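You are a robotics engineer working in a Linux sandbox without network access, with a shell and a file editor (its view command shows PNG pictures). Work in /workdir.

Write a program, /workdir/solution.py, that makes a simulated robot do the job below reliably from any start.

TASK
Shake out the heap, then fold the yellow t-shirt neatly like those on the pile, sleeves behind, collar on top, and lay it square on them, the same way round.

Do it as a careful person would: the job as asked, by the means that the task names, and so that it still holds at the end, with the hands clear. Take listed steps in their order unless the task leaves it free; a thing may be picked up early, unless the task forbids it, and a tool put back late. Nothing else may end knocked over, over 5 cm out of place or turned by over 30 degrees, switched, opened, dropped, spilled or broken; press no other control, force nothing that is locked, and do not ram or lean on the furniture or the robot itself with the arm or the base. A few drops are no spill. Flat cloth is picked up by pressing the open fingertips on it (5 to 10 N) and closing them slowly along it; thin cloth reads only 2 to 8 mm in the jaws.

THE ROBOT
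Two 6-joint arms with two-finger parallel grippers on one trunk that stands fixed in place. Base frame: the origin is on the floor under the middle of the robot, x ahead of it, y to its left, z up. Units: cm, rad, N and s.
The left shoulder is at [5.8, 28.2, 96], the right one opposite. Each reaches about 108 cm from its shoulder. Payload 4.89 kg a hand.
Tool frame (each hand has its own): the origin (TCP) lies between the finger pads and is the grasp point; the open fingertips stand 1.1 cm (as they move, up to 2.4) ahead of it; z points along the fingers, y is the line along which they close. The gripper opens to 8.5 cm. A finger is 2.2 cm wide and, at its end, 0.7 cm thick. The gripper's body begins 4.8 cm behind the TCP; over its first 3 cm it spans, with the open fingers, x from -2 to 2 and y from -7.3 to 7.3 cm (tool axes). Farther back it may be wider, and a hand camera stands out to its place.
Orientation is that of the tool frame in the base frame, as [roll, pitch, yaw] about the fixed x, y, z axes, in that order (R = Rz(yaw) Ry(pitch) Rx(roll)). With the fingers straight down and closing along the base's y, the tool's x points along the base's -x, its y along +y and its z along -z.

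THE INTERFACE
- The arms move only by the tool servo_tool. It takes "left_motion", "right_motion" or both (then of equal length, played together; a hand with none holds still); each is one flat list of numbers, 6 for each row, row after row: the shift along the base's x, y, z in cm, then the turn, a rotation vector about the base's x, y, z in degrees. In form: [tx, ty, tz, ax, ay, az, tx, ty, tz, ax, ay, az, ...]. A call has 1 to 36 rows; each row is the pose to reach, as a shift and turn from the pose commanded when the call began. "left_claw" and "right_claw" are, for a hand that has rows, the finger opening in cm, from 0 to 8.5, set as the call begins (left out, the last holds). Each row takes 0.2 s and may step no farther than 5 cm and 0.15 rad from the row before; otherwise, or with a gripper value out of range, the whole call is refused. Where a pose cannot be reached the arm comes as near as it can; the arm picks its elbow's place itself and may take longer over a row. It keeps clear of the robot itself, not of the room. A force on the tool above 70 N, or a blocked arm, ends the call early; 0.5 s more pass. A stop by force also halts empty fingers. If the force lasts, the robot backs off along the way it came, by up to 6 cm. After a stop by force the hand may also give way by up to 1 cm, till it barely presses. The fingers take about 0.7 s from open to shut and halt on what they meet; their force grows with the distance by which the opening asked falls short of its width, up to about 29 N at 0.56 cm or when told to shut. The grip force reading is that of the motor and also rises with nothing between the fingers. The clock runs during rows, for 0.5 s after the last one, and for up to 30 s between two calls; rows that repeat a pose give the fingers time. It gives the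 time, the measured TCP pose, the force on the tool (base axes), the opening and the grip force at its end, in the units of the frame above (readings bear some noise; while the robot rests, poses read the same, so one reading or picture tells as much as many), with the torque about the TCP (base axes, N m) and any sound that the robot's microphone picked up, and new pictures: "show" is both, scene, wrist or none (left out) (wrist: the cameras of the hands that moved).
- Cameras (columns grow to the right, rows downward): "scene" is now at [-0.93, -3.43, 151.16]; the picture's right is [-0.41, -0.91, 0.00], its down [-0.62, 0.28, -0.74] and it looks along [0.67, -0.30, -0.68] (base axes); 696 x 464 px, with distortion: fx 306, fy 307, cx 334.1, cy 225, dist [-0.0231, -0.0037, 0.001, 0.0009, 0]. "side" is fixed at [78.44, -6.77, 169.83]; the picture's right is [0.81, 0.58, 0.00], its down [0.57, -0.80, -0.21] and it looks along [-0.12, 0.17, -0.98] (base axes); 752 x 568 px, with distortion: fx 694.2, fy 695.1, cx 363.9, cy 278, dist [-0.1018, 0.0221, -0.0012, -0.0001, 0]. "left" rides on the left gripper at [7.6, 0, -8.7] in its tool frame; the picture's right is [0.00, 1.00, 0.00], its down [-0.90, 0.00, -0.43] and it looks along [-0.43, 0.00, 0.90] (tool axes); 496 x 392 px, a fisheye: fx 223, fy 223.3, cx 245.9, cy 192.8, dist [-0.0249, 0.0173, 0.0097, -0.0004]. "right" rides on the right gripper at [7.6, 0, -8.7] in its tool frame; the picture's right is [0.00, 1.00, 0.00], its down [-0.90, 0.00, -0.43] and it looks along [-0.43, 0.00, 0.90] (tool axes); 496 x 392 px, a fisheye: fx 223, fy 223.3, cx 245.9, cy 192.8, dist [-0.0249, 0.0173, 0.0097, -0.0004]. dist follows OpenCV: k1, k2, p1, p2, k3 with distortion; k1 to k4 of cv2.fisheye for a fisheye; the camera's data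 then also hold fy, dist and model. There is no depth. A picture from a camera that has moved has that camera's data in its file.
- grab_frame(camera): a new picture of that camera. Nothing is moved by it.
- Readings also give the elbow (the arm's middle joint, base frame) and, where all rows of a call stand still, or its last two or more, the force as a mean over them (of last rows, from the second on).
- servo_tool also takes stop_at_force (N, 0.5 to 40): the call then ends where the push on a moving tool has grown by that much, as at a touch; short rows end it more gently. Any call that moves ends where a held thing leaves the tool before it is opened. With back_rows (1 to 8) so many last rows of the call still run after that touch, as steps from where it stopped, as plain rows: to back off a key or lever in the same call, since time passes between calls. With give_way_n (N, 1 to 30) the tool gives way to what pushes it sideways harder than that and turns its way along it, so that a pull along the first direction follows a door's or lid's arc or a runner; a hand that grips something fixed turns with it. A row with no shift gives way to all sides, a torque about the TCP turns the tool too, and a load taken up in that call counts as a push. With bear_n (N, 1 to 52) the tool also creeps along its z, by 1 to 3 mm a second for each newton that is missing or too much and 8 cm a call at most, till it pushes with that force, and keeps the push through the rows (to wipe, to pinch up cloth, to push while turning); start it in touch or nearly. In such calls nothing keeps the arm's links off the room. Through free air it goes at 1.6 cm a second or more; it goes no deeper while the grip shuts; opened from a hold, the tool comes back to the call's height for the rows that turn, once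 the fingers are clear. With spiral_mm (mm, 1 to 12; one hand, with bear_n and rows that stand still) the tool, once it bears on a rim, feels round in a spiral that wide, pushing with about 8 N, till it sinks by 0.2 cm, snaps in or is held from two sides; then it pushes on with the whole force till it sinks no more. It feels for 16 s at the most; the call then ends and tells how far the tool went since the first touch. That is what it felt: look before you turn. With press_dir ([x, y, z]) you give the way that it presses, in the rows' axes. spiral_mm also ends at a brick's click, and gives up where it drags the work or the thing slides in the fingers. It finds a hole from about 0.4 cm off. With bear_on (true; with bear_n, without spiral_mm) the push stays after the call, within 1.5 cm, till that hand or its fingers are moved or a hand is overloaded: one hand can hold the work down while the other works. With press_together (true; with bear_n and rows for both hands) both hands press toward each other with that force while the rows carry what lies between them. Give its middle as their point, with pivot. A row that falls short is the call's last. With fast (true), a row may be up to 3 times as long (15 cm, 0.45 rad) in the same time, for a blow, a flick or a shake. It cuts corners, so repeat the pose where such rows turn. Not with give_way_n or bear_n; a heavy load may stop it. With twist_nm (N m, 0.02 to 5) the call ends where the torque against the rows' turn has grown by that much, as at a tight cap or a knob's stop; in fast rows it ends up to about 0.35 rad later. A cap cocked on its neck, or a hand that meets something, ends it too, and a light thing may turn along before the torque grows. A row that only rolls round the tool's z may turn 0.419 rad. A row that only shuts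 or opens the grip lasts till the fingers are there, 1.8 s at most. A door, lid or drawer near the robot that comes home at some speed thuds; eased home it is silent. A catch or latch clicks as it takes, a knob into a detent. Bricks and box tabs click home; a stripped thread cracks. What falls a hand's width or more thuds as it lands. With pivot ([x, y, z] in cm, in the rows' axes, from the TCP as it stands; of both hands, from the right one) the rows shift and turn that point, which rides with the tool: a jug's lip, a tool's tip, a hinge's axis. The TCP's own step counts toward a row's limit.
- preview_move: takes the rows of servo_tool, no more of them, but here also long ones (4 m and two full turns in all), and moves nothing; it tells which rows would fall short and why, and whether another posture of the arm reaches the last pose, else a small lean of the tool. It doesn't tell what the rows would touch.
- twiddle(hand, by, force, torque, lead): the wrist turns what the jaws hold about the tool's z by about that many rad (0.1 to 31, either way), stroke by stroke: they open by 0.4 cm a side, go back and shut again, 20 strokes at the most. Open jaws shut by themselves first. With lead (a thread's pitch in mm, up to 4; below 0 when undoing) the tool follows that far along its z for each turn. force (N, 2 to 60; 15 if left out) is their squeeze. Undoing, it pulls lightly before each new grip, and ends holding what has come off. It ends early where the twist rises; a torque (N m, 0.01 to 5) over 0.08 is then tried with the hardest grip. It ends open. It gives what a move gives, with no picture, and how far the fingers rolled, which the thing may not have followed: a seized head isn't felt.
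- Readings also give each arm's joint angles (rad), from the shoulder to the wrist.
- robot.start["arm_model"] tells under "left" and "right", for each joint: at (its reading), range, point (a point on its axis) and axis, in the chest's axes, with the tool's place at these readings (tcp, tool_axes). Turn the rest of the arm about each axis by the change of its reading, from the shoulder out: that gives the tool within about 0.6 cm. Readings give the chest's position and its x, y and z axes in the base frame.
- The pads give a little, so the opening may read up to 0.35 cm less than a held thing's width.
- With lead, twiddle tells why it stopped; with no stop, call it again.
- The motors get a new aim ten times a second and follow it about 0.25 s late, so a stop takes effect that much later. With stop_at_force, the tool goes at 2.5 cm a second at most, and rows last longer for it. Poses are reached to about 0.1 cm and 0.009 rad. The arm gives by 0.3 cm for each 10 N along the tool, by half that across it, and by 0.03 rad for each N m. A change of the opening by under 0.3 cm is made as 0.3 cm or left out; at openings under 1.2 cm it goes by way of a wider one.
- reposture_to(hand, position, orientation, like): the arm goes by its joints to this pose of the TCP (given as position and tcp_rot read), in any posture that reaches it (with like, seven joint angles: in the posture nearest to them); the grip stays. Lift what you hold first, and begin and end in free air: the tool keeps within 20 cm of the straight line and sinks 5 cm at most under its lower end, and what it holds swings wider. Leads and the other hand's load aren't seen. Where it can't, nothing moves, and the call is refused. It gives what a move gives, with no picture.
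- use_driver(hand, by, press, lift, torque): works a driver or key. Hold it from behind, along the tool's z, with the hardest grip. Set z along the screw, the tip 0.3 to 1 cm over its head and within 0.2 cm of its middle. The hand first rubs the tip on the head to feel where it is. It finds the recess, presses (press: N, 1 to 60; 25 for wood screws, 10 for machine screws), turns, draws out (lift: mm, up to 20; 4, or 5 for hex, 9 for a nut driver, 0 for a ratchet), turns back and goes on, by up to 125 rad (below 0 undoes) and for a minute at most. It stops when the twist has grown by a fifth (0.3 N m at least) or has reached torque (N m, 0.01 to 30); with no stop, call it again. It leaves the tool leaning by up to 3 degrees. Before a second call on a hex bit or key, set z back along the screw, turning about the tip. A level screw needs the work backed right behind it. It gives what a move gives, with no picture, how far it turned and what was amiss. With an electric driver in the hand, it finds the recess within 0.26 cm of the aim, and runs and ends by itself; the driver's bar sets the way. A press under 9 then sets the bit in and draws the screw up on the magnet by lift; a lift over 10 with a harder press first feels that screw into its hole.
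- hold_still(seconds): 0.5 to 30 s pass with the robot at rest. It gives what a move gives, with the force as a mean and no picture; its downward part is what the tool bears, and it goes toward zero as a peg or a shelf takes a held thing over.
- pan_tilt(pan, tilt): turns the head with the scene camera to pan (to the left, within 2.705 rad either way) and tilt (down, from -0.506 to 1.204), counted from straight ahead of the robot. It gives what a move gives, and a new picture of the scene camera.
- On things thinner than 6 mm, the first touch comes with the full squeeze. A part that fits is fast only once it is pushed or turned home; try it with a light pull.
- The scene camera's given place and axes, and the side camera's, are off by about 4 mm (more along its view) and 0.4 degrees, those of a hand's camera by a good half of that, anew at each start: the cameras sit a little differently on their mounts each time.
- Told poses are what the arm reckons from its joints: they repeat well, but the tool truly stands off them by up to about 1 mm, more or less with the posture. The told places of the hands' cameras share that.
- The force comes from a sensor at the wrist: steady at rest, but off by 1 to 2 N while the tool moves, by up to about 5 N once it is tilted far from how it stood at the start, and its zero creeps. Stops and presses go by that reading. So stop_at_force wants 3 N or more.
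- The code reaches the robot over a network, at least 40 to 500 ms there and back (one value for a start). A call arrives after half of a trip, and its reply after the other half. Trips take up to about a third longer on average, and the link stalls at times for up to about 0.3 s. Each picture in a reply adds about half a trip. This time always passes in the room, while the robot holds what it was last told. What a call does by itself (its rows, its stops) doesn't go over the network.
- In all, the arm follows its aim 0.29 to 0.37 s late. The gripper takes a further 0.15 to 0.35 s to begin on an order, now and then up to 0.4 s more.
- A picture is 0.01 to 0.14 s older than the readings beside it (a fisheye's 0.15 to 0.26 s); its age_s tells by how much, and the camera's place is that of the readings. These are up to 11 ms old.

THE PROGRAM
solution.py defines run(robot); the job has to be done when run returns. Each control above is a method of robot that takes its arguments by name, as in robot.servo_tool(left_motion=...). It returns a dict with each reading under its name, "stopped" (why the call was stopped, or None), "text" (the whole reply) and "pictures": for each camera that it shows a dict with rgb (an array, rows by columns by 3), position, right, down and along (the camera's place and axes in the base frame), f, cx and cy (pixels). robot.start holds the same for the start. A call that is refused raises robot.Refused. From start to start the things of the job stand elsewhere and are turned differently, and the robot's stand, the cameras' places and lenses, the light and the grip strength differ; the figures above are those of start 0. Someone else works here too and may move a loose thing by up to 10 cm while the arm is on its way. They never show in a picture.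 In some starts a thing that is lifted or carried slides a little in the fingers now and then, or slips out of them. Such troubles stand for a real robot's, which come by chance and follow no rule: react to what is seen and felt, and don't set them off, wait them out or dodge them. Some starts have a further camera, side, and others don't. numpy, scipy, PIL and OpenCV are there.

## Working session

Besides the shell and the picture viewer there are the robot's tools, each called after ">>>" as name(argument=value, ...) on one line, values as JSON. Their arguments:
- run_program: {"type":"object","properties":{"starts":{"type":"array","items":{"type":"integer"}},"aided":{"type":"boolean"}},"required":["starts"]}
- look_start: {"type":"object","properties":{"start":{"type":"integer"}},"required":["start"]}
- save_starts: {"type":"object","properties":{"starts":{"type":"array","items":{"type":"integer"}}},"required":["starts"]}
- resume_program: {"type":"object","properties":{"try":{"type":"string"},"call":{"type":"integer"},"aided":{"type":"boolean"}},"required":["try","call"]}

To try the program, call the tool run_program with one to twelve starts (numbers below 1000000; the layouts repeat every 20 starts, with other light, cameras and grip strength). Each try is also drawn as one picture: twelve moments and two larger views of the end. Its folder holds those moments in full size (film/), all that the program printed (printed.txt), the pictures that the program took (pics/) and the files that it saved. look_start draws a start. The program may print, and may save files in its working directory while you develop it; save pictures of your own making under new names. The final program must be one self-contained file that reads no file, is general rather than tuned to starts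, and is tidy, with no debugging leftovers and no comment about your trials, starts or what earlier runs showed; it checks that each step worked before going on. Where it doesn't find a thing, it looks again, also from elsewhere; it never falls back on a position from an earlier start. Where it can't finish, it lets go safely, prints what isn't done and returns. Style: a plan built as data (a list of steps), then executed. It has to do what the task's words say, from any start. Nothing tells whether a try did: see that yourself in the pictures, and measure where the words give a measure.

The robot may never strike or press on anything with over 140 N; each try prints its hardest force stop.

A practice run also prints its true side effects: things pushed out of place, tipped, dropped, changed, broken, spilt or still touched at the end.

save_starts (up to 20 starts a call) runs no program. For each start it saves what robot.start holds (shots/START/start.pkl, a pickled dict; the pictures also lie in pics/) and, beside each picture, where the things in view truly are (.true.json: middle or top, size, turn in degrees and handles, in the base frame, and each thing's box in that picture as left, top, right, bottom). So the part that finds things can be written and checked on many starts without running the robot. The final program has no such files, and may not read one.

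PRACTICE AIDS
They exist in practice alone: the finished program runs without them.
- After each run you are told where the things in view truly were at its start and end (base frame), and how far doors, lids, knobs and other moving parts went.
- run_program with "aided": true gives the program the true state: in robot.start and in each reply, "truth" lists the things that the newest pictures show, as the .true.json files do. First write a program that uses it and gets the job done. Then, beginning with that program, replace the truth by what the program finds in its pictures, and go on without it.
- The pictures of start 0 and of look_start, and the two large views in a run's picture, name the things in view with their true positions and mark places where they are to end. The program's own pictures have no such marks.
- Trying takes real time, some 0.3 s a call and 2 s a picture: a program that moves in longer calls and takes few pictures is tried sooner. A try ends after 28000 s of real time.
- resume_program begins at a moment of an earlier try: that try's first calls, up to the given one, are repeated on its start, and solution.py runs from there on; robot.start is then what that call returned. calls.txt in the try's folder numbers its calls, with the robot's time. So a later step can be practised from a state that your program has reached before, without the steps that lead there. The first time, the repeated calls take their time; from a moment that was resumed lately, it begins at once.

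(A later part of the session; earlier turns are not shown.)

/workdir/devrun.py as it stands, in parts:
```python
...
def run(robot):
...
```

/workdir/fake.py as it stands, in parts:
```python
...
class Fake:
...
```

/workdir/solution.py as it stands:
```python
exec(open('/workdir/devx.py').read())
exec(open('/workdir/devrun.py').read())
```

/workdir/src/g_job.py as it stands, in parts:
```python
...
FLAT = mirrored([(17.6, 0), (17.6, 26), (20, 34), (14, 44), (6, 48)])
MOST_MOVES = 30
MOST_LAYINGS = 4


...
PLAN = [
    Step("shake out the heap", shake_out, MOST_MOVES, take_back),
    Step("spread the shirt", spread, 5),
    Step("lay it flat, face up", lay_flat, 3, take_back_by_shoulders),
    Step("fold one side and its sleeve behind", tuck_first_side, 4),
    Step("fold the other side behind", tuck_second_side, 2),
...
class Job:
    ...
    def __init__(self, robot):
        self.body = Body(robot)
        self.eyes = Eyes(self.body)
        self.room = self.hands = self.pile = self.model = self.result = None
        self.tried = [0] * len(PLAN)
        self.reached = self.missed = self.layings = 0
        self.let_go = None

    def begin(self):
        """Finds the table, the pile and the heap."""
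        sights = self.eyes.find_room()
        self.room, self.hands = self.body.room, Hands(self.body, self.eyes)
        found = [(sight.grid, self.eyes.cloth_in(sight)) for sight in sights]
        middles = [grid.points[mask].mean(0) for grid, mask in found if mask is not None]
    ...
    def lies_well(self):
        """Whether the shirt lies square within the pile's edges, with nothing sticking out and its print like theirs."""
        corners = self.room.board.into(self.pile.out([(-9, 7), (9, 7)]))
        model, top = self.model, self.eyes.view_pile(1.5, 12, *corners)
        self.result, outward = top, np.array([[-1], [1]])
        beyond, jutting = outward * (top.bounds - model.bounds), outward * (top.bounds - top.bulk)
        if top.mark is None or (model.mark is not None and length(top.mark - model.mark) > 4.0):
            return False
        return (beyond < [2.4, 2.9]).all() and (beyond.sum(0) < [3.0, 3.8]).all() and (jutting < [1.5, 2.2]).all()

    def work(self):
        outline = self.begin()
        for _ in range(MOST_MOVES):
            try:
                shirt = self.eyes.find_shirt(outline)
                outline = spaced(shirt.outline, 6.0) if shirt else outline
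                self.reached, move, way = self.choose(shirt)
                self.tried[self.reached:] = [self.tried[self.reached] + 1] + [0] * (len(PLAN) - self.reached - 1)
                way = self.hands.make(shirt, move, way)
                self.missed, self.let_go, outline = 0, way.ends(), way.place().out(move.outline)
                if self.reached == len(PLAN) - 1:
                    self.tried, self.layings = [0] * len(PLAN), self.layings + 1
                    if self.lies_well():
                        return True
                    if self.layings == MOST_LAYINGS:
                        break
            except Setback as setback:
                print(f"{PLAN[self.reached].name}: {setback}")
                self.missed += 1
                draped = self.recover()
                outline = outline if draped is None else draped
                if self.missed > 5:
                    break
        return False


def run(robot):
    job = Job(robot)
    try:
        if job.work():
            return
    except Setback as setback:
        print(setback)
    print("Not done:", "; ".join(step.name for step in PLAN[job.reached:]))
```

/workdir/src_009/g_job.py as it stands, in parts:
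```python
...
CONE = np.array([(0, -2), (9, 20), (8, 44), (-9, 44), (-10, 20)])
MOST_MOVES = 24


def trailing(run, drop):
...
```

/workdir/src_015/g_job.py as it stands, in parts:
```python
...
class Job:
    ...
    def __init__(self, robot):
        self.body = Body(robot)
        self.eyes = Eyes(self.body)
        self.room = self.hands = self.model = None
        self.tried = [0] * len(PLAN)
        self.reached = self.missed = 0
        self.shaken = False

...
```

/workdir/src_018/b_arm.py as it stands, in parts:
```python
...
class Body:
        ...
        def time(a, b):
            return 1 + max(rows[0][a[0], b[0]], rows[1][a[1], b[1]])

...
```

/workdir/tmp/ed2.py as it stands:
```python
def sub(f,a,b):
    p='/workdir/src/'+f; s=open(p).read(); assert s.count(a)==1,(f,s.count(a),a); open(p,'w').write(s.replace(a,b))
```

```bash
cd /workdir; cat > tmp/e40.py <<'EOF'
exec(open('/workdir/tmp/ed2.py').read())
sub('g_job.py','''MOST_MOVES = 30
MOST_LAYINGS = 4
''','''MOST_MOVES = 24
FRESH_START = 12               # a shirt is taken off the pile again only with so many moves left
''')
sub('g_job.py','''        self.reached = self.missed = self.layings = 0
''','''        self.reached = self.missed = 0
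''')
sub('g_job.py','''(jutting < [1.5, 2.2]).all()''','''(jutting < [1.6, 2.2]).all()''')
sub('g_job.py','''        for _ in range(MOST_MOVES):
''','''        for moves_left in reversed(range(MOST_MOVES)):
''')
sub('g_job.py','''                self.tried[self.reached:] = [self.tried[self.reached] + 1] + [0] * (len(PLAN) - self.reached - 1)
''','''                self.tried[self.reached:] = [self.tried[self.reached] + 1] + [0] * (len(PLAN) - self.reached - 1)
                print(f"{self.body.state['t']:.0f} s: {PLAN[self.reached].name}")
''')
sub('g_job.py','''                    self.tried, self.layings = [0] * len(PLAN), self.layings + 1
                    if self.lies_well():
                        return True
                    if self.layings == MOST_LAYINGS:
                        break
            except Setback as setback:
                print(f"{PLAN[self.reached].name}: {setback}")
''','''                    self.tried = [0] * len(PLAN)
                    if self.lies_well():
                        return True
                    print("Setback: the shirt does not lie neatly on the pile")
                    if moves_left < FRESH_START:
                        break
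            except Setback as setback:
                print("Setback:", setback)
''')
sub('g_job.py','''        if job.work():
            return
    except Setback as setback:
        print(setback)
''','''        if job.work():
            print("Done: the shirt lies folded on the pile")
            return
    except Setback as setback:
        print("Setback:", setback)
''')
EOF
python3 tmp/e40.py; grep -n "layings\|LAYINGS" src/*.py devrun.py devx.py tmp/dry.py; time bash tmp/dryall.sh
```

```text
0 188 A 15>10 [0/0] L30/0 m2.6 | B 90>75 [0/0 0/0] L24/0 m0.9 | Ch 75>60 [0/0 0/0] L48/30 m1.0 | D 149>90 [0/0 37/40] L42/0 m0.8 | E 90>90 [0/0 0/0] L0/0 m2.6 | F -2>91 [0/10 0/20] L25/20 m0.1 | at [78.  6.] sw0.0 c0 -10,20 -10,20 -5,25 -10,25 -10,19 -10,20 -10,20 -10,19 -10,20 -10,20 -10,20 -10,20 -10,20 -10,20 tw [0, 0]
1 188 A 17>20 [0/0] L24/0 m1.4 | B 100>75 [0/0 0/0] L24/0 m1.0 | Ch 75>60 [0/0 0/0] L48/6 m0.9 | D 149>90 [0/0 45/40] L48/0 m0.9 | E 90>90 [0/0 0/0] L0/0 m2.6 | F -2>93 [0/10 0/20] L30/20 m0.1 | at [78.  6.] sw0.0 c0 -10,19 -5,24 0,29 -10,29 -9,20 -10,20 -10,20 -10,19 -9,19 -9,19 -9,19 -9,19 -9,19 -9,19 tw [0, 0]
2 185 A 0>0 [0/0] L6/0 m1.0 | B 79>75 [0/0 0/0] L18/0 m0.9 | Ch 75>8 [0/0 0/0] L72/6 m1.1 | D 98>98 [0/0 0/20] L30/6 m0.8 | E 97>97 [0/0 0/0] L0/0 m1.6 | F 6>88 [0/0 0/30] L30/30 m1.1 | at [80.  8.] sw0.0 c0 0,30 0,30 0,30 0,30 0,30 0,30 0,30 0,29 0,30 0,30 0,30 0,30 0,30 0,30 tw [0, 0]
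3 188 A 7>10 [0/0] L24/0 m1.1 | B 90>75 [0/0 0/0] L24/0 m0.7 | Ch 75>22 [0/0 0/0] L66/12 m0.8 | D 112>98 [0/0 0/0] L42/0 m0.8 | E 98>98 [0/0 0/10] L10/0 m1.1 | F 5>103 [0/10 0/20] L30/20 m0.1 | at [79.  7.] sw0.0 c0 -10,20 -5,25 0,30 -10,20 -10,20 -10,20 -9,19 -10,20 -10,20 -10,20 -10,20 -10,20 -10,20 -10,20 tw [0, 0]
4 189 A 33>30 [0/0] L30/0 m2.3 | B 109>98 [0/0 0/0] L18/0 m0.9 | Ch 97>60 [0/0 0/0] L24/0 m1.0 | D 150>90 [0/0 0/0] L24/0 m0.9 | E 90>90 [0/0 0/0] L0/0 m2.6 | F -2>88 [0/10 0/20] L30/20 m0.1 | at [72. -5.] sw0.0 c0 -9,19 -4,24 0,29 -9,19 -10,20 -9,19 -10,20 -10,20 -10,20 -10,20 -10,20 -10,20 -10,20 -10,20 tw [0, 0]
5 182 A 12>10 [0/0] L12/0 m1.0 | B 90>75 [0/0 0/0] L18/0 m0.9 | Ch 75>0 [0/0 0/0] L60/30 m0.4 | D 90>90 [0/0 0/0] L30/0 m0.0 | E 90>90 [0/0 0/0] L0/0 m2.6 | F -2>82 [0/10 0/20] L20/20 m0.1 | at [75.  7.] sw0.0 c0 -10,20 -10,20 -10,20 -10,20 -9,19 -10,20 -10,20 -10,20 -10,20 -10,20 -10,20 -10,20 -10,20 -10,20 tw [0, 0]
6 189 A 13>10 [0/0] L30/0 m1.7 | B 90>75 [0/0 0/0] L24/6 m1.9 | Ch 75>52 [0/0 0/0] L36/6 m0.6 | D 142>90 [0/0 15/20] L42/0 m1.3 | E 90>90 [0/0 0/0] L0/0 m1.1 | F -2>85 [0/5 0/20] L45/25 m0.1 | at [81.  9.] sw0.0 c14 -4,19 -4,25 0,30 -4,44 -5,25 -5,25 -5,25 -5,25 -5,25 -5,25 -5,25 -5,25 -5,25 -5,25 tw [0, 0]
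7 188 A 6>10 [0/0] L24/0 m1.5 | B 90>90 [0/0 0/0] L18/0 m1.3 | Ch 90>45 [0/0 0/0] L30/6 m0.8 | D 135>98 [0/0 0/0] L30/0 m0.8 | E 98>98 [0/0 0/0] L0/0 m2.6 | F 5>92 [0/5 0/15] L25/15 m0.8 | at [77. -0.] sw0.0 c1 -5,15 -5,15 0,25 -5,20 -5,14 -5,15 -5,15 -4,14 -5,15 -5,15 -5,15 -5,15 -5,15 -5,15 tw [0, 0]
8 183 A 11>10 [0/0] L18/0 m1.0 | B 90>68 [0/0 0/0] L24/0 m0.8 | Ch 67>0 [0/9 0/0] L72/30 m-0.1 | D 90>98 [0/0 0/0] L48/0 m1.0 | E 98>98 [0/0 0/15] L15/6 m1.3 | F 5>83 [0/10 0/20] L45/20 m0.1 | at [76. 16.] sw0.0 c0 -10,20 -10,20 -10,20 -10,45 -10,19 -9,20 -10,19 -10,20 -10,20 -10,20 -10,20 -10,20 -10,20 tw [0, 0]
9 186 A -10>10 [0/0] L18/0 m1.2 | B 90>82 [0/0 0/0] L30/18 m1.0 | Ch 82>0 [0/5 0/0] L78/18 m-0.1 | D 90>90 [0/0 0/0] L30/0 m0.1 | E 90>90 [0/0 0/0] L0/0 m2.6 | F -2>99 [0/10 0/20] L25/20 m0.5 | at [76.  7.] sw0.0 c0 -10,20 -10,20 -5,25 -10,25 -10,20 -10,20 -10,20 -10,19 -10,20 -10,20 -10,20 -10,20 -10,20 -10,20 -10,20 tw [0, 0]
10 186 A 3>0 [0/0] L24/0 m1.1 | B 79>90 [0/0 0/0] L36/36 m0.8 | Ch 90>45 [0/5 0/0] L60/36 m0.9 | D 133>90 [0/0 67/45] L60/0 m0.9 | E 90>90 [0/0 0/10] L10/6 m1.7 | F -2>90 [0/10 0/20] L45/20 m0.1 | at [78. 18.] sw0.0 c0 -10,19 -10,19 -10,19 -10,45 -10,35 -10,20 -10,20 -10,20 -10,20 -10,20 -10,20 -10,20 -10,20 -10,20 tw [0, 0]
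11 188 A 22>20 [0/0] L30/0 m1.7 | B 100>98 [0/0 0/0] L18/0 m1.6 | Ch 97>38 [0/0 0/0] L54/0 m0.9 | D 127>90 [0/0 0/0] L30/0 m1.3 | E 90>90 [0/0 0/0] L0/0 m2.6 | F -2>91 [0/10 0/20] L30/20 m0.1 | at [76.  2.] sw0.0 c2 -10,20 -5,25 0,30 -10,20 -10,20 -10,20 -10,20 -10,20 -10,20 -10,20 -10,20 -10,20 -10,20 -10,20 tw [0, 0]
12 187 A 0>0 [0/0] L36/0 m0.9 | B 79>75 [0/0 0/0] L18/0 m1.7 | Ch 75>45 [0/0 0/0] L30/6 m0.8 | D 135>98 [0/0 0/0] L48/0 m1.1 | E 98>98 [0/0 0/20] L20/6 m1.2 | F 5>92 [0/10 0/20] L30/20 m0.1 | at [80.  8.] sw0.0 c22 -10,20 -5,25 0,30 -10,25 -10,20 -10,20 -10,20 -10,20 -10,20 -10,20 -10,20 -10,20 -10,20 -10,20 tw [0, 0]
13 224 A -7>-10 [0/0] L18/0 m1.0 | B 69>82 [0/0 0/0] L42/42 m0.6 | Ch 82>52 [0/5 22/0] L42/24 m0.0 | D -35>8 [0/5 15/35] L66/6 m-0.4 | D 8>15 [22/10 0/0] L30/12 m-0.2 | E 15>15 [0/0 0/0] L18/0 m0.4 | F 106>76 [0/0 0/40] L45/45 m0.6 | at [68. 39.] sw0.0 c24 0,39 0,39 0,45 0,39 0,40 0,45 0,45 0,45 0,40 0,45 0,45 tw [0, 38]
14 184 A 29>10 [0/0] L12/0 m1.0 | B 90>82 [0/0 0/0] L24/12 m1.1 | Ch 82>0 [0/0 0/0] L72/18 m0.1 | D 90>90 [0/0 0/0] L30/0 m0.0 | E 90>90 [0/0 0/0] L0/0 m2.6 | F -2>87 [0/10 0/20] L25/20 m0.1 | at [75.  8.] sw0.0 c0 -10,20 -10,20 -10,20 -10,24 -10,20 -10,20 -10,20 -10,20 -9,19 -9,19 -9,19 -9,19 -9,19 -9,19 tw [0, 0]
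15 183 A 3>10 [0/0] L12/0 m1.1 | B 90>90 [0/0 0/0] L30/30 m0.3 | Ch 90>-8 [0/0 0/0] L60/18 m0.6 | D 83>90 [0/0 0/0] L12/0 m1.0 | E 90>90 [0/0 0/0] L0/0 m2.6 | F -2>80 [0/0 0/30] L40/30 m1.0 | at [80. 12.] sw0.0 c0 0,30 0,30 0,30 0,39 0,30 0,30 0,29 0,30 0,30 0,30 0,30 0,30 0,30 0,30 tw [0, 0]
16 186 A 34>10 [0/0] L18/0 m1.7 | B 90>90 [0/0 0/0] L36/36 m0.9 | Ch 90>0 [0/5 0/0] L72/36 m-0.6 | D 90>90 [0/0 0/0] L42/0 m1.0 | E 90>90 [0/0 0/4] L5/0 m1.0 | F -2>92 [0/9 0/19] L45/20 m0.1 | at [80. 13.] sw0.0 c0 -10,19 -10,19 -5,24 -10,45 -9,30 -10,20 -9,19 -10,20 -10,20 -10,20 -10,20 -10,20 -10,20 -10,20 tw [0, 0]
17 184 A -10>0 [0/0] L12/0 m2.2 | B 79>75 [0/0 0/0] L18/0 m1.4 | Ch 75>8 [0/0 0/0] L72/0 m0.8 | D 98>98 [0/0 0/0] L24/0 m0.9 | E 97>97 [0/0 0/0] L0/0 m2.6 | F 5>89 [0/0 0/30] L30/30 m1.1 | at [79.  8.] sw0.0 c0 0,30 0,30 0,30 0,30 0,30 0,30 0,30 0,30 0,30 0,30 0,30 0,30 0,30 0,30 tw [0, 0]
18 183 A -0>10 [0/0] L24/0 m1.3 | B 90>90 [0/0 0/0] L36/36 m0.7 | Ch 90>0 [0/0 0/0] L72/54 m-0.2 | D 90>98 [0/0 0/0] L66/0 m1.2 | E 97>98 [0/0 15/29] L30/18 m1.2 | F 5>87 [0/0 0/30] L45/30 m0.6 | at [79. 21.] sw0.0 c0 0,30 0,30 0,30 0,45 0,39 0,30 0,30 0,30 0,30 0,30 0,30 0,30 0,30 0,30 tw [0, 0]
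19 189 A 26>30 [0/0] L18/0 m1.4 | B 109>82 [0/0 0/0] L24/0 m1.6 | Ch 82>45 [0/0 0/0] L30/6 m1.0 | D 135>82 [0/0 0/0] L24/0 m0.5 | E 83>83 [0/0 0/0] L0/0 m2.6 | F -10>75 [0/10 0/20] L25/20 m0.1 | at [72. -2.] sw0.0 c0 -10,19 -10,19 -5,25 -10,19 -9,20 -10,20 -10,20 -10,19 -9,19 -9,19 -9,19 -9,19 -9,19 -9,19 tw [0, 0]
real	2m3.858s
user	3m35.825s
sys	0m16.626s
```

```bash
cd /workdir; cat devrun.py; cat fake.py | head -80; cat layouts.json | head -c 1500; ls; ls runs 2>/dev/null | tail
```

```text
CAP=335; ONCE=False
class Stop(Exception): pass
def run(robot):
    spy=Spy(robot); k=start_no(); cnt=[0]
    def save(kind,sight):
        cnt[0]+=1; n='%02d_%s'%(cnt[0],kind); im=sight.image.clip(0,255).astype(np.uint8)[...,::-1].copy(); im[~sight.seen]//=2
        pickle.dump(dict(picture=sight.picture,truth=spy.truth,corner=sight.grid.corner,size=sight.grid.size,scale=sight.grid.scale,height=sight.height,room=vars(job.room)|{'board':vars(job.room.board)},call=spy.n),open(n+'.pkl','wb'))
        cv2.putText(im,'%d %s #%d'%(k,n,spy.n),(3,14),0,.45,(255,255,255),1)
        return n,im
    def px(g,P): return tuple(int(v) for v in g.cells(np.asarray(P,float))[::-1])
    _choose=Job.choose
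    def choose(self,shirt):
        if shirt:
            n,im=save('look',shirt.sight); g=shirt.grid
            log(f'LOOK {n} area {shirt.area:.0f} print {shirt.print} yaw {shirt.print_yaw} size {shirt.size:.1f} skirt {shirt.skirt_miss:.2f}',*([[np.round(x,1).tolist() for x in shirt.edge(s)] for s in SIDES] if shirt.front else []))
            if shirt.front: cv2.line(im,px(g,shirt.front.out([0,0])),px(g,shirt.front.out([0,shirt.size])),(0,160,0),1,cv2.LINE_AA)
            cv2.imwrite(n+'.png',im)
        else: log('LOOK none')
        if spy.q['t']>CAP: raise Stop()
        r=_choose(self,shirt); number,move,way=r
        log('STEP','ABCDEF'[number],'pts',move.points.round(1).tolist(),'marks',np.round(move.marks,1).tolist(),'pinch',{h:p.round().tolist() for h,p in way.pinches.items()},'centre',way.centre.round(),'angle',round(way.angle),'span',round(way.span,1),'drag',move.swerve)
        if shirt:
            for p in move.points: cv2.circle(im,px(g,p),3,(255,0,0),1,cv2.LINE_AA)
            cv2.putText(im,'ABCDEF'[number],(3,34),0,.7,(255,255,255),2); cv2.imwrite(n+'.png',im)
        return r
    Job.choose=choose
    _pic=Eyes.picture; last=[]
    def pic(self,hand): last.append(_pic(self,hand)); return last[-1]
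    Eyes.picture=pic
    _vp=Eyes.view_pile
    def vp(self,rise,margin,*places):
        r=_vp(self,rise,margin,*places); room=self.body.room
        for p in last[-len(places):]:
            s=Sight(Grid(room.board.origin,24,8),p,room.pile_top+rise); n,im=save('pile',s)
            for t,c in ((r,(0,0,255)),(job.model,(0,160,0))):
                if t: cv2.polylines(im,[np.array([px(s.grid,p) for p in room.board.out(t.bounds.mean(0)+box(t.bounds[1]-t.bounds[0]))])],True,c,1,cv2.LINE_AA)
            cv2.imwrite(n+'.png',im)
        log('PILE',rise,'bounds',r.bounds.round(1).tolist(),'bulk',r.bulk.round(1).tolist(),'mark',r.mark if r.mark is None else r.mark.round(1),'board',room.board.origin.round(1),round(room.board.yaw,1),room.board_size.round(1),'top',round(room.pile_top,1),round(room.height,1)); return r
    Eyes.view_pile=vp
    _lw=Job.lies_well
    def lw(self):
        r=_lw(self); o=np.array([[-1],[1]])
        log('LIES',r,'beyond',(o*(self.result.bounds-self.model.bounds)).round(1).tolist(),'jut',(o*(self.result.bounds-self.result.bulk)).round(1).tolist()); log('TRUE',spy.shirt())
        return r or ONCE
    Job.lies_well=lw
    _rec=Job.recover
    def rec(self):
        log('RECOVER',sys.exc_info()[1]); return _rec(self)
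    Job.recover=rec
    job=Job(spy)
    try:
        r=job.work(); log('RESULT',r); print('RESULT',r)
    except Stop: log('CAPPED'); print('CAPPED')
    except Exception as e:
        log(traceback.format_exc()); print('ERR',repr(e))
    log('END t',spy.q['t'],[t for t in spy.truth or [] if 'shirt' in t['name']])
# kinematic stand-in for the robot, to check that the code runs
import pickle,json,numpy as np,sys,os
from scipy.spatial.transform import Rotation as Rot
class Fake:
    class Refused(Exception): pass
    def __init__(s,k):
        s.start=pickle.load(open(f'/workdir/shots/{k%20}/start.pkl','rb')); s.start['truth']=json.load(open(f'/workdir/shots/{k%20}/pics/000_side.true.json'))['things']; s.s=dict(s.start)
    def servo_tool(s,**kw):
        d=dict(s.s); n=0
        for h in ('left','right'):
            if h+'_motion' in kw:
                m=np.array(kw[h+'_motion']).reshape(-1,6); n=len(m); f=3 if kw.get('fast') else 1
                mm=np.vstack([np.zeros(6),m]); R=Rot.from_rotvec(mm[:,3:],degrees=True)
                assert n<=36 and np.linalg.norm(np.diff(mm[:,:3],axis=0),axis=1).max()<=5*f and (R[1:]*R[:-1].inv()).magnitude().max()<=0.15*f,(h,m.round(1))
                if 'stop_at_force' in kw: m=m[:max(1,2*n//3)]
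                d[h+'_position']=list(np.array(d[h+'_position'])+m[-1,:3]); d[h+'_tcp_rot']=list((Rot.from_rotvec(m[-1,3:],degrees=True)*Rot.from_euler('xyz',d[h+'_tcp_rot'])).as_euler('xyz'))
            if h+'_claw' in kw: d[h+'_width']=max(kw[h+'_claw'],0.4)
        d['t']=round(d['t']+n*.2+.8,1); d['text']='t: 0'; d['stopped']='force' if 'stop_at_force' in kw else None; s.s=d; return d
    def __getattr__(s,n): return lambda **kw: s.s
{"0": {"px": 49.0, "py": 13.5, "yaw": 1.0, "xb": 108.0, "ye": -25.0}, "1": {"px": 48.8, "py": 10.8, "yaw": 3.0, "xb": 108.8, "ye": -24.7}, "2": {"px": 40.9, "py": 12.5, "yaw": -2.0, "xb": 103.4, "ye": -20.0}, "3": {"px": 47.4, "py": 12.4, "yaw": 13.0, "xb": 109.4, "ye": -25.1}, "4": {"px": 41.7, "py": -0.4, "yaw": -2.0, "xb": 102.7, "ye": -31.9}, "5": {"px": 43.4, "py": 18.5, "yaw": -8.0, "xb": 101.4, "ye": -20.0}, "6": {"px": 52.0, "py": 5.3, "yaw": -5.0, "xb": 113.0, "ye": -24.7}, "7": {"px": 46.3, "py": -0.4, "yaw": 2.0, "xb": 108.8, "ye": -30.4}, "8": {"px": 44.6, "py": 20.8, "yaw": -7.0, "xb": 108.6, "ye": -10.2}, "9": {"px": 45.6, "py": 20.6, "yaw": 9.0, "xb": 102.6, "ye": -19.9}, "10": {"px": 49.4, "py": 23.9, "yaw": 0.0, "xb": 108.4, "ye": -9.100000000000001}, "11": {"px": 46.8, "py": 1.9, "yaw": 1.0, "xb": 108.8, "ye": -29.1}, "12": {"px": 51.3, "py": -2.6, "yaw": 2.0, "xb": 113.8, "ye": -40.1}, "13": {"px": 43.1, "py": 60.7, "yaw": -14.0, "xb": 102.6, "ye": 19.700000000000003}, "14": {"px": 46.8, "py": 19.9, "yaw": -3.0, "xb": 101.8, "ye": -18.6}, "15": {"px": 42.1, "py": 23.6, "yaw": -10.0, "xb": 101.6, "ye": -14.899999999999999}, "16": {"px": 49.2, "py": 25.0, "yaw": 2.0, "xb": 110.2, "ye": -14.0}, "17": {"px": 39.9, "py": 11.8, "yaw": -1.0, "xb": 102.4, "ye": -20.2}, "18": {"px": 46.9, "py": 35.9, "yaw": -3.0, "xb": 107.4,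 "ye": -5.600000000000001}, "19": {"px": 41.8, "py": 8.1, "yaw": -15.0, "xb": 102.3, "ye": -29.9}}__pycache__
cam.py
dev.py
devres.py
devrun.py
devvar.py
devx.py
exp.py
fake.py
layouts.json
mont.py
pics
plc.py
runs
shots
solution.py
src
src_009
src_015
src_016
src_017
src_018
src_old
start0
tab.py
tmp
018_start903
018_start906
018_start910
018_start912
018_start913
018_start914
018_start915
018_start916
018_start917
018_start918
```

```bash
cd /workdir; cp solution.py tmp/stub.py; cat src/*.py > solution.py; python3 -m py_compile solution.py && wc solution.py; python3 - <<'EOF'
import sys; sys.path.insert(0,'/workdir')
import solution, fake, time
t=time.time()
solution.run(fake.Fake(0))
print(time.time()-t)
EOF
python3 -m pyflakes solution.py 2>/dev/null; awk 'length>121' solution.py | wc -l; grep -n -i "start\b\|trial\|earlier" solution.py | grep "#\|\"\"\""; rm -rf src_019; cp -r src src_019
```

```text
 1620 10221 83826 solution.py
22 s: shake out the heap
65 s: shake out the heap
107 s: shake out the heap
150 s: shake out the heap
193 s: shake out the heap
235 s: shake out the heap
278 s: shake out the heap
320 s: shake out the heap
363 s: shake out the heap
406 s: shake out the heap
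448 s: shake out the heap
491 s: shake out the heap
533 s: shake out the heap
576 s: shake out the heap
619 s: shake out the heap
661 s: shake out the heap
704 s: shake out the heap
746 s: shake out the heap
789 s: shake out the heap
832 s: shake out the heap
874 s: shake out the heap
917 s: shake out the heap
959 s: shake out the heap
1002 s: shake out the heap
Not done: shake out the heap; spread the shirt; lay it flat, face up; fold one side and its sleeve behind; fold the other side behind; fold it in half onto the pile
36.10368514060974
4
373:        """Where an empty hand may pass: over its start, over its goal, and at places to its own side."""
1137:        """Key poses that double a strip over and trail it round to the start of its course, with its ends on the table."""
1307:FRESH_START = 12               # a shirt is taken off the pile again only with so many moves left
1505:    tries: int              # how often it is tried before the job goes back to an earlier step
```

>>> run_program(starts=[1013,1033,1000,1001,1002,1006,1008,1010,1012,1015,1016,1018], aided=false)

```text
start 1013: the program ran to its end; ended at 836 s after 248 calls; force stops 0; side effects: none; picture: runs/019_start1013/film.png
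truly, at the start (base frame, cm): yellow t-shirt middle [72.0, 47.0, 77.5], its own corners (two of the hem, then the upper outer ends) [[74.9, 54.4, 74.2], [74.4, 46.5, 74.2], [62.0, 48.4, 74.1], [80.7, 50.5, 74.3]], the middle of its top edge [64.2, 39.7, 74.2], 18% lying open; folded yellow t-shirt middle [42.5, 60.5, 77.9], turned -103.0 degrees; folded yellow t-shirt middle [43.5, 60.3, 75.8], turned -106.0 degrees; shirt board middle [43.1, 60.7, 74.4], turned -104.0 degrees
truly, at the end (base frame, cm): yellow t-shirt middle [90.2, 45.6, 75.2], its own corners (two of the hem, then the upper outer ends) [[96.2, 60.5, 76.0], [96.0, 72.9, 74.2], [72.2, 50.6, 74.1], [83.9, 27.9, 74.6]], the middle of its top edge [89.9, 29.9, 74.2], 45% lying open
16 s: shake out the heap
51 s: spread the shirt
93 s: shake out the heap
124 s: spread the shirt
167 s: shake out the heap
206 s: spread the shirt
249 s: shake out the heap
287 s: spread the shirt
Setback: the cloth is not in the fingers
330 s: spread the shirt
378 s: shake out the heap
414 s: spread the shirt
459 s: spread the shirt
502 s: shake out the heap
537 s: spread the shirt
579 s: shake out the heap
617 s: spread the shirt
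660 s: shake out the heap
697 s: spread the shirt
Setback: the shirt has been moved
710 s: spread the shirt
Setback: the shirt has been moved
723 s: spread the shirt
Setback: the shirt has been moved
736 s: spread the shirt
Setback: the shirt has been moved
751 s: spread the shirt
Setback: the shirt has been moved
765 s: shake out the heap
800 s: spread the shirt
Not done: spread the shirt; lay it flat, face up; fold one side and its sleeve behind; fold the other side behind; fold it in half onto the pile

start 1033: the program ran to its end; ended at 1036 s after 262 calls; force stops 0; side effects: none; picture: runs/019_start1033/film.png
truly, at the start (base frame, cm): yellow t-shirt middle [72.0, 47.0, 77.5], its own corners (two of the hem, then the upper outer ends) [[74.9, 54.4, 74.2], [74.4, 46.5, 74.2], [62.0, 48.4, 74.1], [80.7, 50.5, 74.3]], the middle of its top edge [64.2, 39.7, 74.2], 18% lying open; folded yellow t-shirt middle [42.5, 60.5, 77.9], turned -103.0 degrees; folded yellow t-shirt middle [43.5, 60.3, 75.8], turned -106.0 degrees; shirt board middle [43.1, 60.7, 74.4], turned -104.0 degrees
truly, at the end (base frame, cm): yellow t-shirt middle [77.9, 41.2, 75.2], its own corners (two of the hem, then the upper outer ends) [[76.0, 62.6, 75.2], [96.8, 52.6, 74.4], [82.2, 21.2, 75.1], [63.4, 43.3, 74.1]], the middle of its top edge [70.4, 28.8, 74.8], 58% lying open
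14 s: shake out the heap
44 s: spread the shirt
84 s: lay it flat, face up
124 s: fold one side and its sleeve behind
179 s: fold one side and its sleeve behind
Setback: there is no clear way for the arms
218 s: fold one side and its sleeve behind
Setback: there is no clear way for the arms
257 s: fold one side and its sleeve behind
Setback: there is no clear way for the arms
297 s: lay it flat, face up
343 s: fold one side and its sleeve behind
387 s: spread the shirt
435 s: fold one side and its sleeve behind
476 s: fold one side and its sleeve behind
549 s: fold one side and its sleeve behind
604 s: fold one side and its sleeve behind
Setback: there is no clear way for the arms
634 s: lay it flat, face up
673 s: lay it flat, face up
719 s: spread the shirt
760 s: lay it flat, face up
804 s: fold one side and its sleeve behind
859 s: fold one side and its sleeve behind
Setback: there is no clear way for the arms
889 s: fold one side and its sleeve behind
Setback: there is no clear way for the arms
920 s: fold one side and its sleeve behind
Setback: there is no clear way for the arms
953 s: lay it flat, face up
998 s: spread the shirt
Not done: spread the shirt; lay it flat, face up; fold one side and its sleeve behind; fold the other side behind; fold it in half onto the pile

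start 1000: the program ran to its end; ended at 284 s after 79 calls; force stops 0; side effects: none; picture: runs/019_start1000/film.png
truly, at the start (base frame, cm): yellow t-shirt middle [81.3, -6.7, 77.5], its own corners (two of the hem, then the upper outer ends) [[81.1, 1.3, 74.2], [83.6, -6.2, 74.2], [71.6, -9.4, 74.1], [87.9, 0.0, 74.3]], the middle of its top edge [77.0, -16.5, 74.2], 18% lying open; folded yellow t-shirt middle [48.5, 13.1, 77.9], turned -88.0 degrees; folded yellow t-shirt middle [49.4, 13.7, 75.8], turned -90.0 degrees; shirt board middle [49.0, 13.4, 74.4], turned -89.0 degrees
truly, at the end (base frame, cm): yellow t-shirt middle [47.3, 13.7, 80.2], its own corners (two of the hem, then the upper outer ends) [[60.3, 20.7, 79.9], [59.4, 8.9, 80.3], [51.4, 11.3, 80.4], [50.8, 13.0, 79.6]], the middle of its top edge [58.4, 15.0, 79.5], 28% lying open; folded yellow t-shirt middle [48.5, 13.1, 77.9], turned -88.0 degrees; folded yellow t-shirt middle [49.4, 13.7, 75.8], turned -90.0 degrees; shirt board middle [49.0, 13.4, 74.4], turned -89.0 degrees
11 s: shake out the heap
51 s: spread the shirt
94 s: lay it flat, face up
141 s: fold one side and its sleeve behind
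191 s: fold the other side behind
223 s: fold it in half onto the pile
Done: the shirt lies folded on the pile

start 1001: the program ran to its end; ended at 269 s after 77 calls; force stops 0; side effects: none; picture: runs/019_start1001/film.png
truly, at the start (base frame, cm): yellow t-shirt middle [77.6, -9.0, 77.5], its own corners (two of the hem, then the upper outer ends) [[77.1, -1.1, 74.2], [79.9, -8.4, 74.2], [68.0, -12.1, 74.1], [84.0, -2.1, 74.3]], the middle of its top edge [73.7, -19.0, 74.2], 18% lying open; folded yellow t-shirt middle [48.2, 10.5, 77.9], turned -86.0 degrees; folded yellow t-shirt middle [49.4, 11.2, 75.8], turned -89.0 degrees; shirt board middle [48.8, 10.8, 74.4], turned -87.0 degrees
truly, at the end (base frame, cm): yellow t-shirt middle [47.8, 10.3, 80.2], its own corners (two of the hem, then the upper outer ends) [[59.5, 16.3, 80.3], [59.7, 5.7, 79.7], [51.3, 10.1, 79.6], [52.8, 8.6, 80.4]], the middle of its top edge [59.4, 10.6, 79.8], 28% lying open; folded yellow t-shirt middle [48.2, 10.5, 77.9], turned -86.0 degrees; folded yellow t-shirt middle [49.4, 11.2, 75.8], turned -89.0 degrees; shirt board middle [48.8, 10.8, 74.4], turned -87.0 degrees
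11 s: shake out the heap
52 s: spread the shirt
93 s: lay it flat, face up
139 s: fold one side and its sleeve behind
184 s: fold the other side behind
214 s: fold it in half onto the pile
Done: the shirt lies folded on the pile

start 1002: the program ran to its end; ended at 244 s after 67 calls; force stops 0; side effects: none; picture: runs/019_start1002/film.png
truly, at the start (base frame, cm): yellow t-shirt middle [73.2, -1.3, 77.5], its own corners (two of the hem, then the upper outer ends) [[75.1, 6.5, 74.2], [75.6, -1.4, 74.2], [63.1, -1.3, 74.1], [81.3, 3.4, 74.3]], the middle of its top edge [66.5, -9.6, 74.2], 18% lying open; folded yellow t-shirt middle [40.3, 12.3, 77.9], turned -90.0 degrees; folded yellow t-shirt middle [41.2, 12.5, 75.8], turned -93.0 degrees
truly, at the end (base frame, cm): yellow t-shirt middle [69.6, 46.9, 75.3], its own corners (two of the hem, then the upper outer ends) [[57.5, 47.3, 75.2], [78.3, 69.1, 74.2], [76.0, 68.8, 75.3], [68.8, 27.1, 74.7]], the middle of its top edge [62.4, 47.6, 75.6], 29% lying open; folded yellow t-shirt middle [41.2, 12.5, 75.8], turned -93.0 degrees; folded yellow t-shirt middle [40.3, 12.3, 77.9], turned -90.0 degrees; shirt board middle [40.9, 12.5, 74.4], turned -92.0 degrees
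12 s: shake out the heap
55 s: spread the shirt
100 s: spread the shirt
Setback: the cloth is not in the fingers
128 s: spread the shirt
Setback: the cloth is not in the fingers
151 s: spread the shirt
Setback: the cloth is not in the fingers
178 s: spread the shirt
Setback: the cloth is not in the fingers
205 s: shake out the heap
Setback: the cloth is not in the fingers
225 s: spread the shirt
Setback: the cloth is not in the fingers
Not done: spread the shirt; lay it flat, face up; fold one side and its sleeve behind; fold the other side behind; fold it in half onto the pile

start 1006: the program ran to its end; ended at 278 s after 77 calls; force stops 0; side effects: none; picture: runs/019_start1006/film.png
truly, at the start (base frame, cm): yellow t-shirt middle [82.2, -8.9, 77.5], its own corners (two of the hem, then the upper outer ends) [[82.2, -1.0, 74.2], [84.6, -8.5, 74.2], [72.4, -11.3, 74.1], [89.1, -2.5, 74.3]], the middle of its top edge [77.6, -18.5, 74.2], 18% lying open; folded yellow t-shirt middle [51.4, 5.1, 77.9], turned -94.0 degrees; folded yellow t-shirt middle [52.3, 5.0, 75.8], turned -96.0 degrees; shirt board middle [52.0, 5.3, 74.4], turned -95.0 degrees
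truly, at the end (base frame, cm): yellow t-shirt middle [51.3, 6.2, 80.3], its own corners (two of the hem, then the upper outer ends) [[64.3, 12.3, 79.7], [61.4, 0.7, 80.4], [53.9, 5.7, 80.3], [56.3, 7.3, 79.6]], the middle of its top edge [63.0, 4.6, 80.5], 28% lying open; folded yellow t-shirt middle [51.4, 5.1, 77.9], turned -94.0 degrees; folded yellow t-shirt middle [52.3, 5.0, 75.8], turned -96.0 degrees; shirt board middle [52.0, 5.3, 74.4], turned -95.0 degrees
11 s: shake out the heap
49 s: spread the shirt
91 s: lay it flat, face up
136 s: fold one side and its sleeve behind
190 s: fold the other side behind
219 s: fold it in half onto the pile
Done: the shirt lies folded on the pile

start 1008: the program ran to its end; ended at 330 s after 103 calls; force stops 0; side effects: none; picture: runs/019_start1008/film.png
truly, at the start (base frame, cm): yellow t-shirt middle [80.8, 13.4, 77.5], its own corners (two of the hem, then the upper outer ends) [[80.9, 21.4, 74.2], [83.2, 13.8, 74.2], [70.9, 11.3, 74.1], [87.7, 19.8, 74.3]], the middle of its top edge [76.0, 3.9, 74.2], 18% lying open; folded yellow t-shirt middle [44.1, 20.6, 77.9], turned -96.0 degrees; folded yellow t-shirt middle [45.0, 20.3, 75.8], turned -99.0 degrees; shirt board middle [44.6, 20.8, 74.4], turned -97.0 degrees
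truly, at the end (base frame, cm): yellow t-shirt middle [43.5, 20.3, 80.3], its own corners (two of the hem, then the upper outer ends) [[57.0, 23.2, 79.6], [54.6, 14.8, 80.7], [48.0, 21.3, 79.4], [47.2, 17.6, 80.2]], the middle of its top edge [54.9, 18.4, 79.7], 27% lying open; folded yellow t-shirt middle [44.1, 20.6, 77.9], turned -96.0 degrees; folded yellow t-shirt middle [45.0, 20.3, 75.8], turned -99.0 degrees; shirt board middle [44.6, 20.8, 74.4], turned -97.0 degrees
10 s: shake out the heap
44 s: spread the shirt
83 s: spread the shirt
126 s: spread the shirt
170 s: lay it flat, face up
212 s: fold one side and its sleeve behind
255 s: fold the other side behind
282 s: fold it in half onto the pile
Done: the shirt lies folded on the pile

start 1010: the program ran to its end; ended at 628 s after 168 calls; force stops 0; side effects: none; picture: runs/019_start1010/film.png
truly, at the start (base frame, cm): yellow t-shirt middle [80.1, 15.3, 77.5], its own corners (two of the hem, then the upper outer ends) [[81.5, 23.1, 74.2], [82.5, 15.3, 74.2], [70.0, 14.6, 74.1], [88.0, 20.5, 74.3]], the middle of its top edge [74.0, 6.6, 74.2], 18% lying open; folded yellow t-shirt middle [48.8, 23.6, 77.9], turned -89.0 degrees; folded yellow t-shirt middle [49.7, 24.0, 75.8], turned -91.0 degrees; shirt board middle [49.4, 23.9, 74.4], turned -90.0 degrees
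truly, at the end (base frame, cm): yellow t-shirt middle [48.1, 24.7, 80.3], its own corners (two of the hem, then the upper outer ends) [[58.9, 31.0, 79.7], [61.5, 18.9, 79.0], [49.4, 24.8, 80.2], [52.6, 24.3, 79.9]], the middle of its top edge [59.4, 24.0, 80.5], 29% lying open; folded yellow t-shirt middle [48.9, 23.6, 77.9], turned -89.0 degrees; folded yellow t-shirt middle [49.7, 24.1, 75.8], turned -91.0 degrees; shirt board middle [49.4, 23.9, 74.4], turned -90.0 degrees
12 s: shake out the heap
50 s: spread the shirt
95 s: lay it flat, face up
150 s: fold one side and its sleeve behind
196 s: fold the other side behind
225 s: fold it in half onto the pile
Setback: the shirt does not lie neatly on the pile
302 s: lay it flat, face up
349 s: lay it flat, face up
395 s: lay it flat, face up
442 s: fold one side and its sleeve behind
488 s: fold one side and its sleeve behind
539 s: fold the other side behind
569 s: fold it in half onto the pile
Done: the shirt lies folded on the pile

start 1012: the program ran to its end; ended at 250 s after 77 calls; force stops 0; side effects: none; picture: runs/019_start1012/film.png
truly, at the start (base frame, cm): yellow t-shirt middle [82.8, -17.1, 77.5], its own corners (two of the hem, then the upper outer ends) [[84.6, -9.3, 74.2], [85.2, -17.2, 74.2], [72.7, -17.2, 74.1], [90.9, -12.3, 74.3]], the middle of its top edge [76.2, -25.5, 74.2], 18% lying open; folded yellow t-shirt middle [50.8, -2.9, 77.9], turned -87.0 degrees; folded yellow t-shirt middle [51.8, -2.2, 75.8], turned -89.0 degrees; shirt board middle [51.3, -2.6, 74.4], turned -88.0 degrees
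truly, at the end (base frame, cm): yellow t-shirt middle [49.7, -2.9, 80.4], its own corners (two of the hem, then the upper outer ends) [[62.5, 4.9, 79.3], [60.4, -3.8, 80.3], [55.0, -5.5, 81.2], [53.4, -2.4, 79.9]], the middle of its top edge [61.6, -2.7, 80.0], 28% lying open; folded yellow t-shirt middle [50.8, -2.9, 77.9], turned -87.0 degrees; folded yellow t-shirt middle [51.8, -2.2, 75.8], turned -89.0 degrees; shirt board middle [51.3, -2.6, 74.4], turned -88.0 degrees
11 s: shake out the heap
49 s: spread the shirt
85 s: lay it flat, face up
124 s: fold one side and its sleeve behind
168 s: fold the other side behind
196 s: fold it in half onto the pile
Done: the shirt lies folded on the pile

start 1015: the program ran to its end; ended at 246 s after 79 calls; force stops 0; side effects: none; picture: runs/019_start1015/film.png
truly, at the start (base frame, cm): yellow t-shirt middle [73.2, 2.1, 77.5], its own corners (two of the hem, then the upper outer ends) [[74.7, 9.9, 74.2], [75.6, 2.0, 74.2], [63.1, 1.6, 74.1], [81.2, 7.1, 74.3]], the middle of its top edge [66.9, -6.5, 74.2], 18% lying open; folded yellow t-shirt middle [41.5, 23.4, 77.9], turned -98.0 degrees; folded yellow t-shirt middle [42.5, 23.0, 75.8], turned -101.0 degrees; shirt board middle [42.1, 23.6, 74.4], turned -100.0 degrees
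truly, at the end (base frame, cm): yellow t-shirt middle [41.1, 22.8, 80.2], its own corners (two of the hem, then the upper outer ends) [[52.4, 24.1, 80.4], [52.7, 17.4, 79.6], [44.2, 22.9, 80.0], [48.0, 23.8, 80.2]], the middle of its top edge [52.2, 18.5, 79.9], 28% lying open; folded yellow t-shirt middle [41.5, 23.4, 77.9], turned -98.0 degrees; folded yellow t-shirt middle [42.5, 23.0, 75.8], turned -101.0 degrees; shirt board middle [42.1, 23.6, 74.4], turned -100.0 degrees
10 s: shake out the heap
46 s: spread the shirt
89 s: spread the shirt
130 s: fold one side and its sleeve behind
171 s: fold the other side behind
197 s: fold it in half onto the pile
Done: the shirt lies folded on the pile

start 1016: the program ran to its end; ended at 244 s after 78 calls; force stops 0; side effects: none; picture: runs/019_start1016/film.png
truly, at the start (base frame, cm): yellow t-shirt middle [79.7, 6.8, 77.5], its own corners (two of the hem, then the upper outer ends) [[77.0, 14.3, 74.2], [81.8, 8.0, 74.2], [71.3, 1.2, 74.1], [84.0, 15.2, 74.3]], the middle of its top edge [78.7, -3.9, 74.2], 18% lying open; folded yellow t-shirt middle [48.7, 24.7, 77.9], turned -87.0 degrees; folded yellow t-shirt middle [49.6, 25.3, 75.8], turned -90.0 degrees; shirt board middle [49.2, 25.0, 74.4], turned -88.0 degrees
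truly, at the end (base frame, cm): yellow t-shirt middle [47.3, 24.6, 80.1], its own corners (two of the hem, then the upper outer ends) [[59.5, 31.7, 79.9], [58.7, 16.5, 80.5], [50.0, 25.0, 80.2], [51.4, 22.9, 80.5]], the middle of its top edge [59.0, 25.5, 79.8], 28% lying open; folded yellow t-shirt middle [48.6, 24.7, 77.9], turned -87.0 degrees; folded yellow t-shirt middle [49.6, 25.3, 75.8], turned -90.0 degrees; shirt board middle [49.2, 25.0, 74.4], turned -88.0 degrees
10 s: shake out the heap
44 s: spread the shirt
83 s: lay it flat, face up
127 s: fold one side and its sleeve behind
171 s: fold the other side behind
197 s: fold it in half onto the pile
Done: the shirt lies folded on the pile

start 1018: the program ran to its end; ended at 247 s after 79 calls; force stops 0; side effects: none; picture: runs/019_start1018/film.png
truly, at the start (base frame, cm): yellow t-shirt middle [78.5, 21.9, 77.5], its own corners (two of the hem, then the upper outer ends) [[80.4, 29.7, 74.2], [80.9, 21.8, 74.2], [68.4, 22.1, 74.1], [86.7, 26.5, 74.3]], the middle of its top edge [71.7, 13.7, 74.2], 18% lying open; folded yellow t-shirt middle [46.4, 35.7, 77.9], turned -92.0 degrees; folded yellow t-shirt middle [47.3, 35.8, 75.8], turned -95.0 degrees; shirt board middle [46.9, 35.9, 74.4], turned -93.0 degrees
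truly, at the end (base frame, cm): yellow t-shirt middle [45.1, 35.6, 80.2], its own corners (two of the hem, then the upper outer ends) [[59.0, 39.9, 79.3], [56.3, 29.7, 81.0], [48.4, 32.9, 79.7], [48.0, 34.4, 79.7]], the middle of its top edge [56.3, 36.1, 79.6], 28% lying open; folded yellow t-shirt middle [45.8, 35.8, 77.9], turned -93.0 degrees; folded yellow t-shirt middle [47.2, 35.8, 75.8], turned -95.0 degrees; shirt board middle [46.9, 35.9, 74.4], turned -93.0 degrees
11 s: shake out the heap
47 s: spread the shirt
88 s: lay it flat, face up
133 s: fold one side and its sleeve behind
172 s: fold the other side behind
198 s: fold it in half onto the pile
Done: the shirt lies folded on the pile
```

```bash
cd /workdir; ls runs/019_start1000 runs/019_start1000/film; ls runs/019_start1000/pics | head -50; python3 -c "
import cv2
print(cv2.imread('runs/019_start1000/film.png').shape)"
```

```text
runs/019_start1000:
calls.txt
film
film.png
pics
printed.txt
solution.py

runs/019_start1000/film:
00_0s.png
01_27s.png
02_39s.png
03_57s.png
04_78s.png
05_101s.png
06_118s.png
07_155s.png
08_191s.png
09_229s.png
10_254s.png
11_284s.png
000_left.json
000_left.png
000_right.json
000_right.png
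000_scene.json
000_scene.png
000_side.json
000_side.png
001_left.json
001_left.png
001_right.json
001_right.png
002_left.json
002_left.png
002_right.json
002_right.png
004_left.json
004_left.png
004_right.json
004_right.png
005_left.json
005_left.png
005_right.json
005_right.png
020_left.json
020_left.png
020_right.json
020_right.png
022_left.json
022_left.png
022_right.json
022_right.png
038_left.json
038_left.png
038_right.json
038_right.png
040_left.json
040_left.png
040_right.json
040_right.png
041_left.json
041_left.png
041_right.json
041_right.png
056_left.json
056_left.png
056_right.json
056_right.png
058_left.json
058_left.png
(1000, 1280, 3)
```

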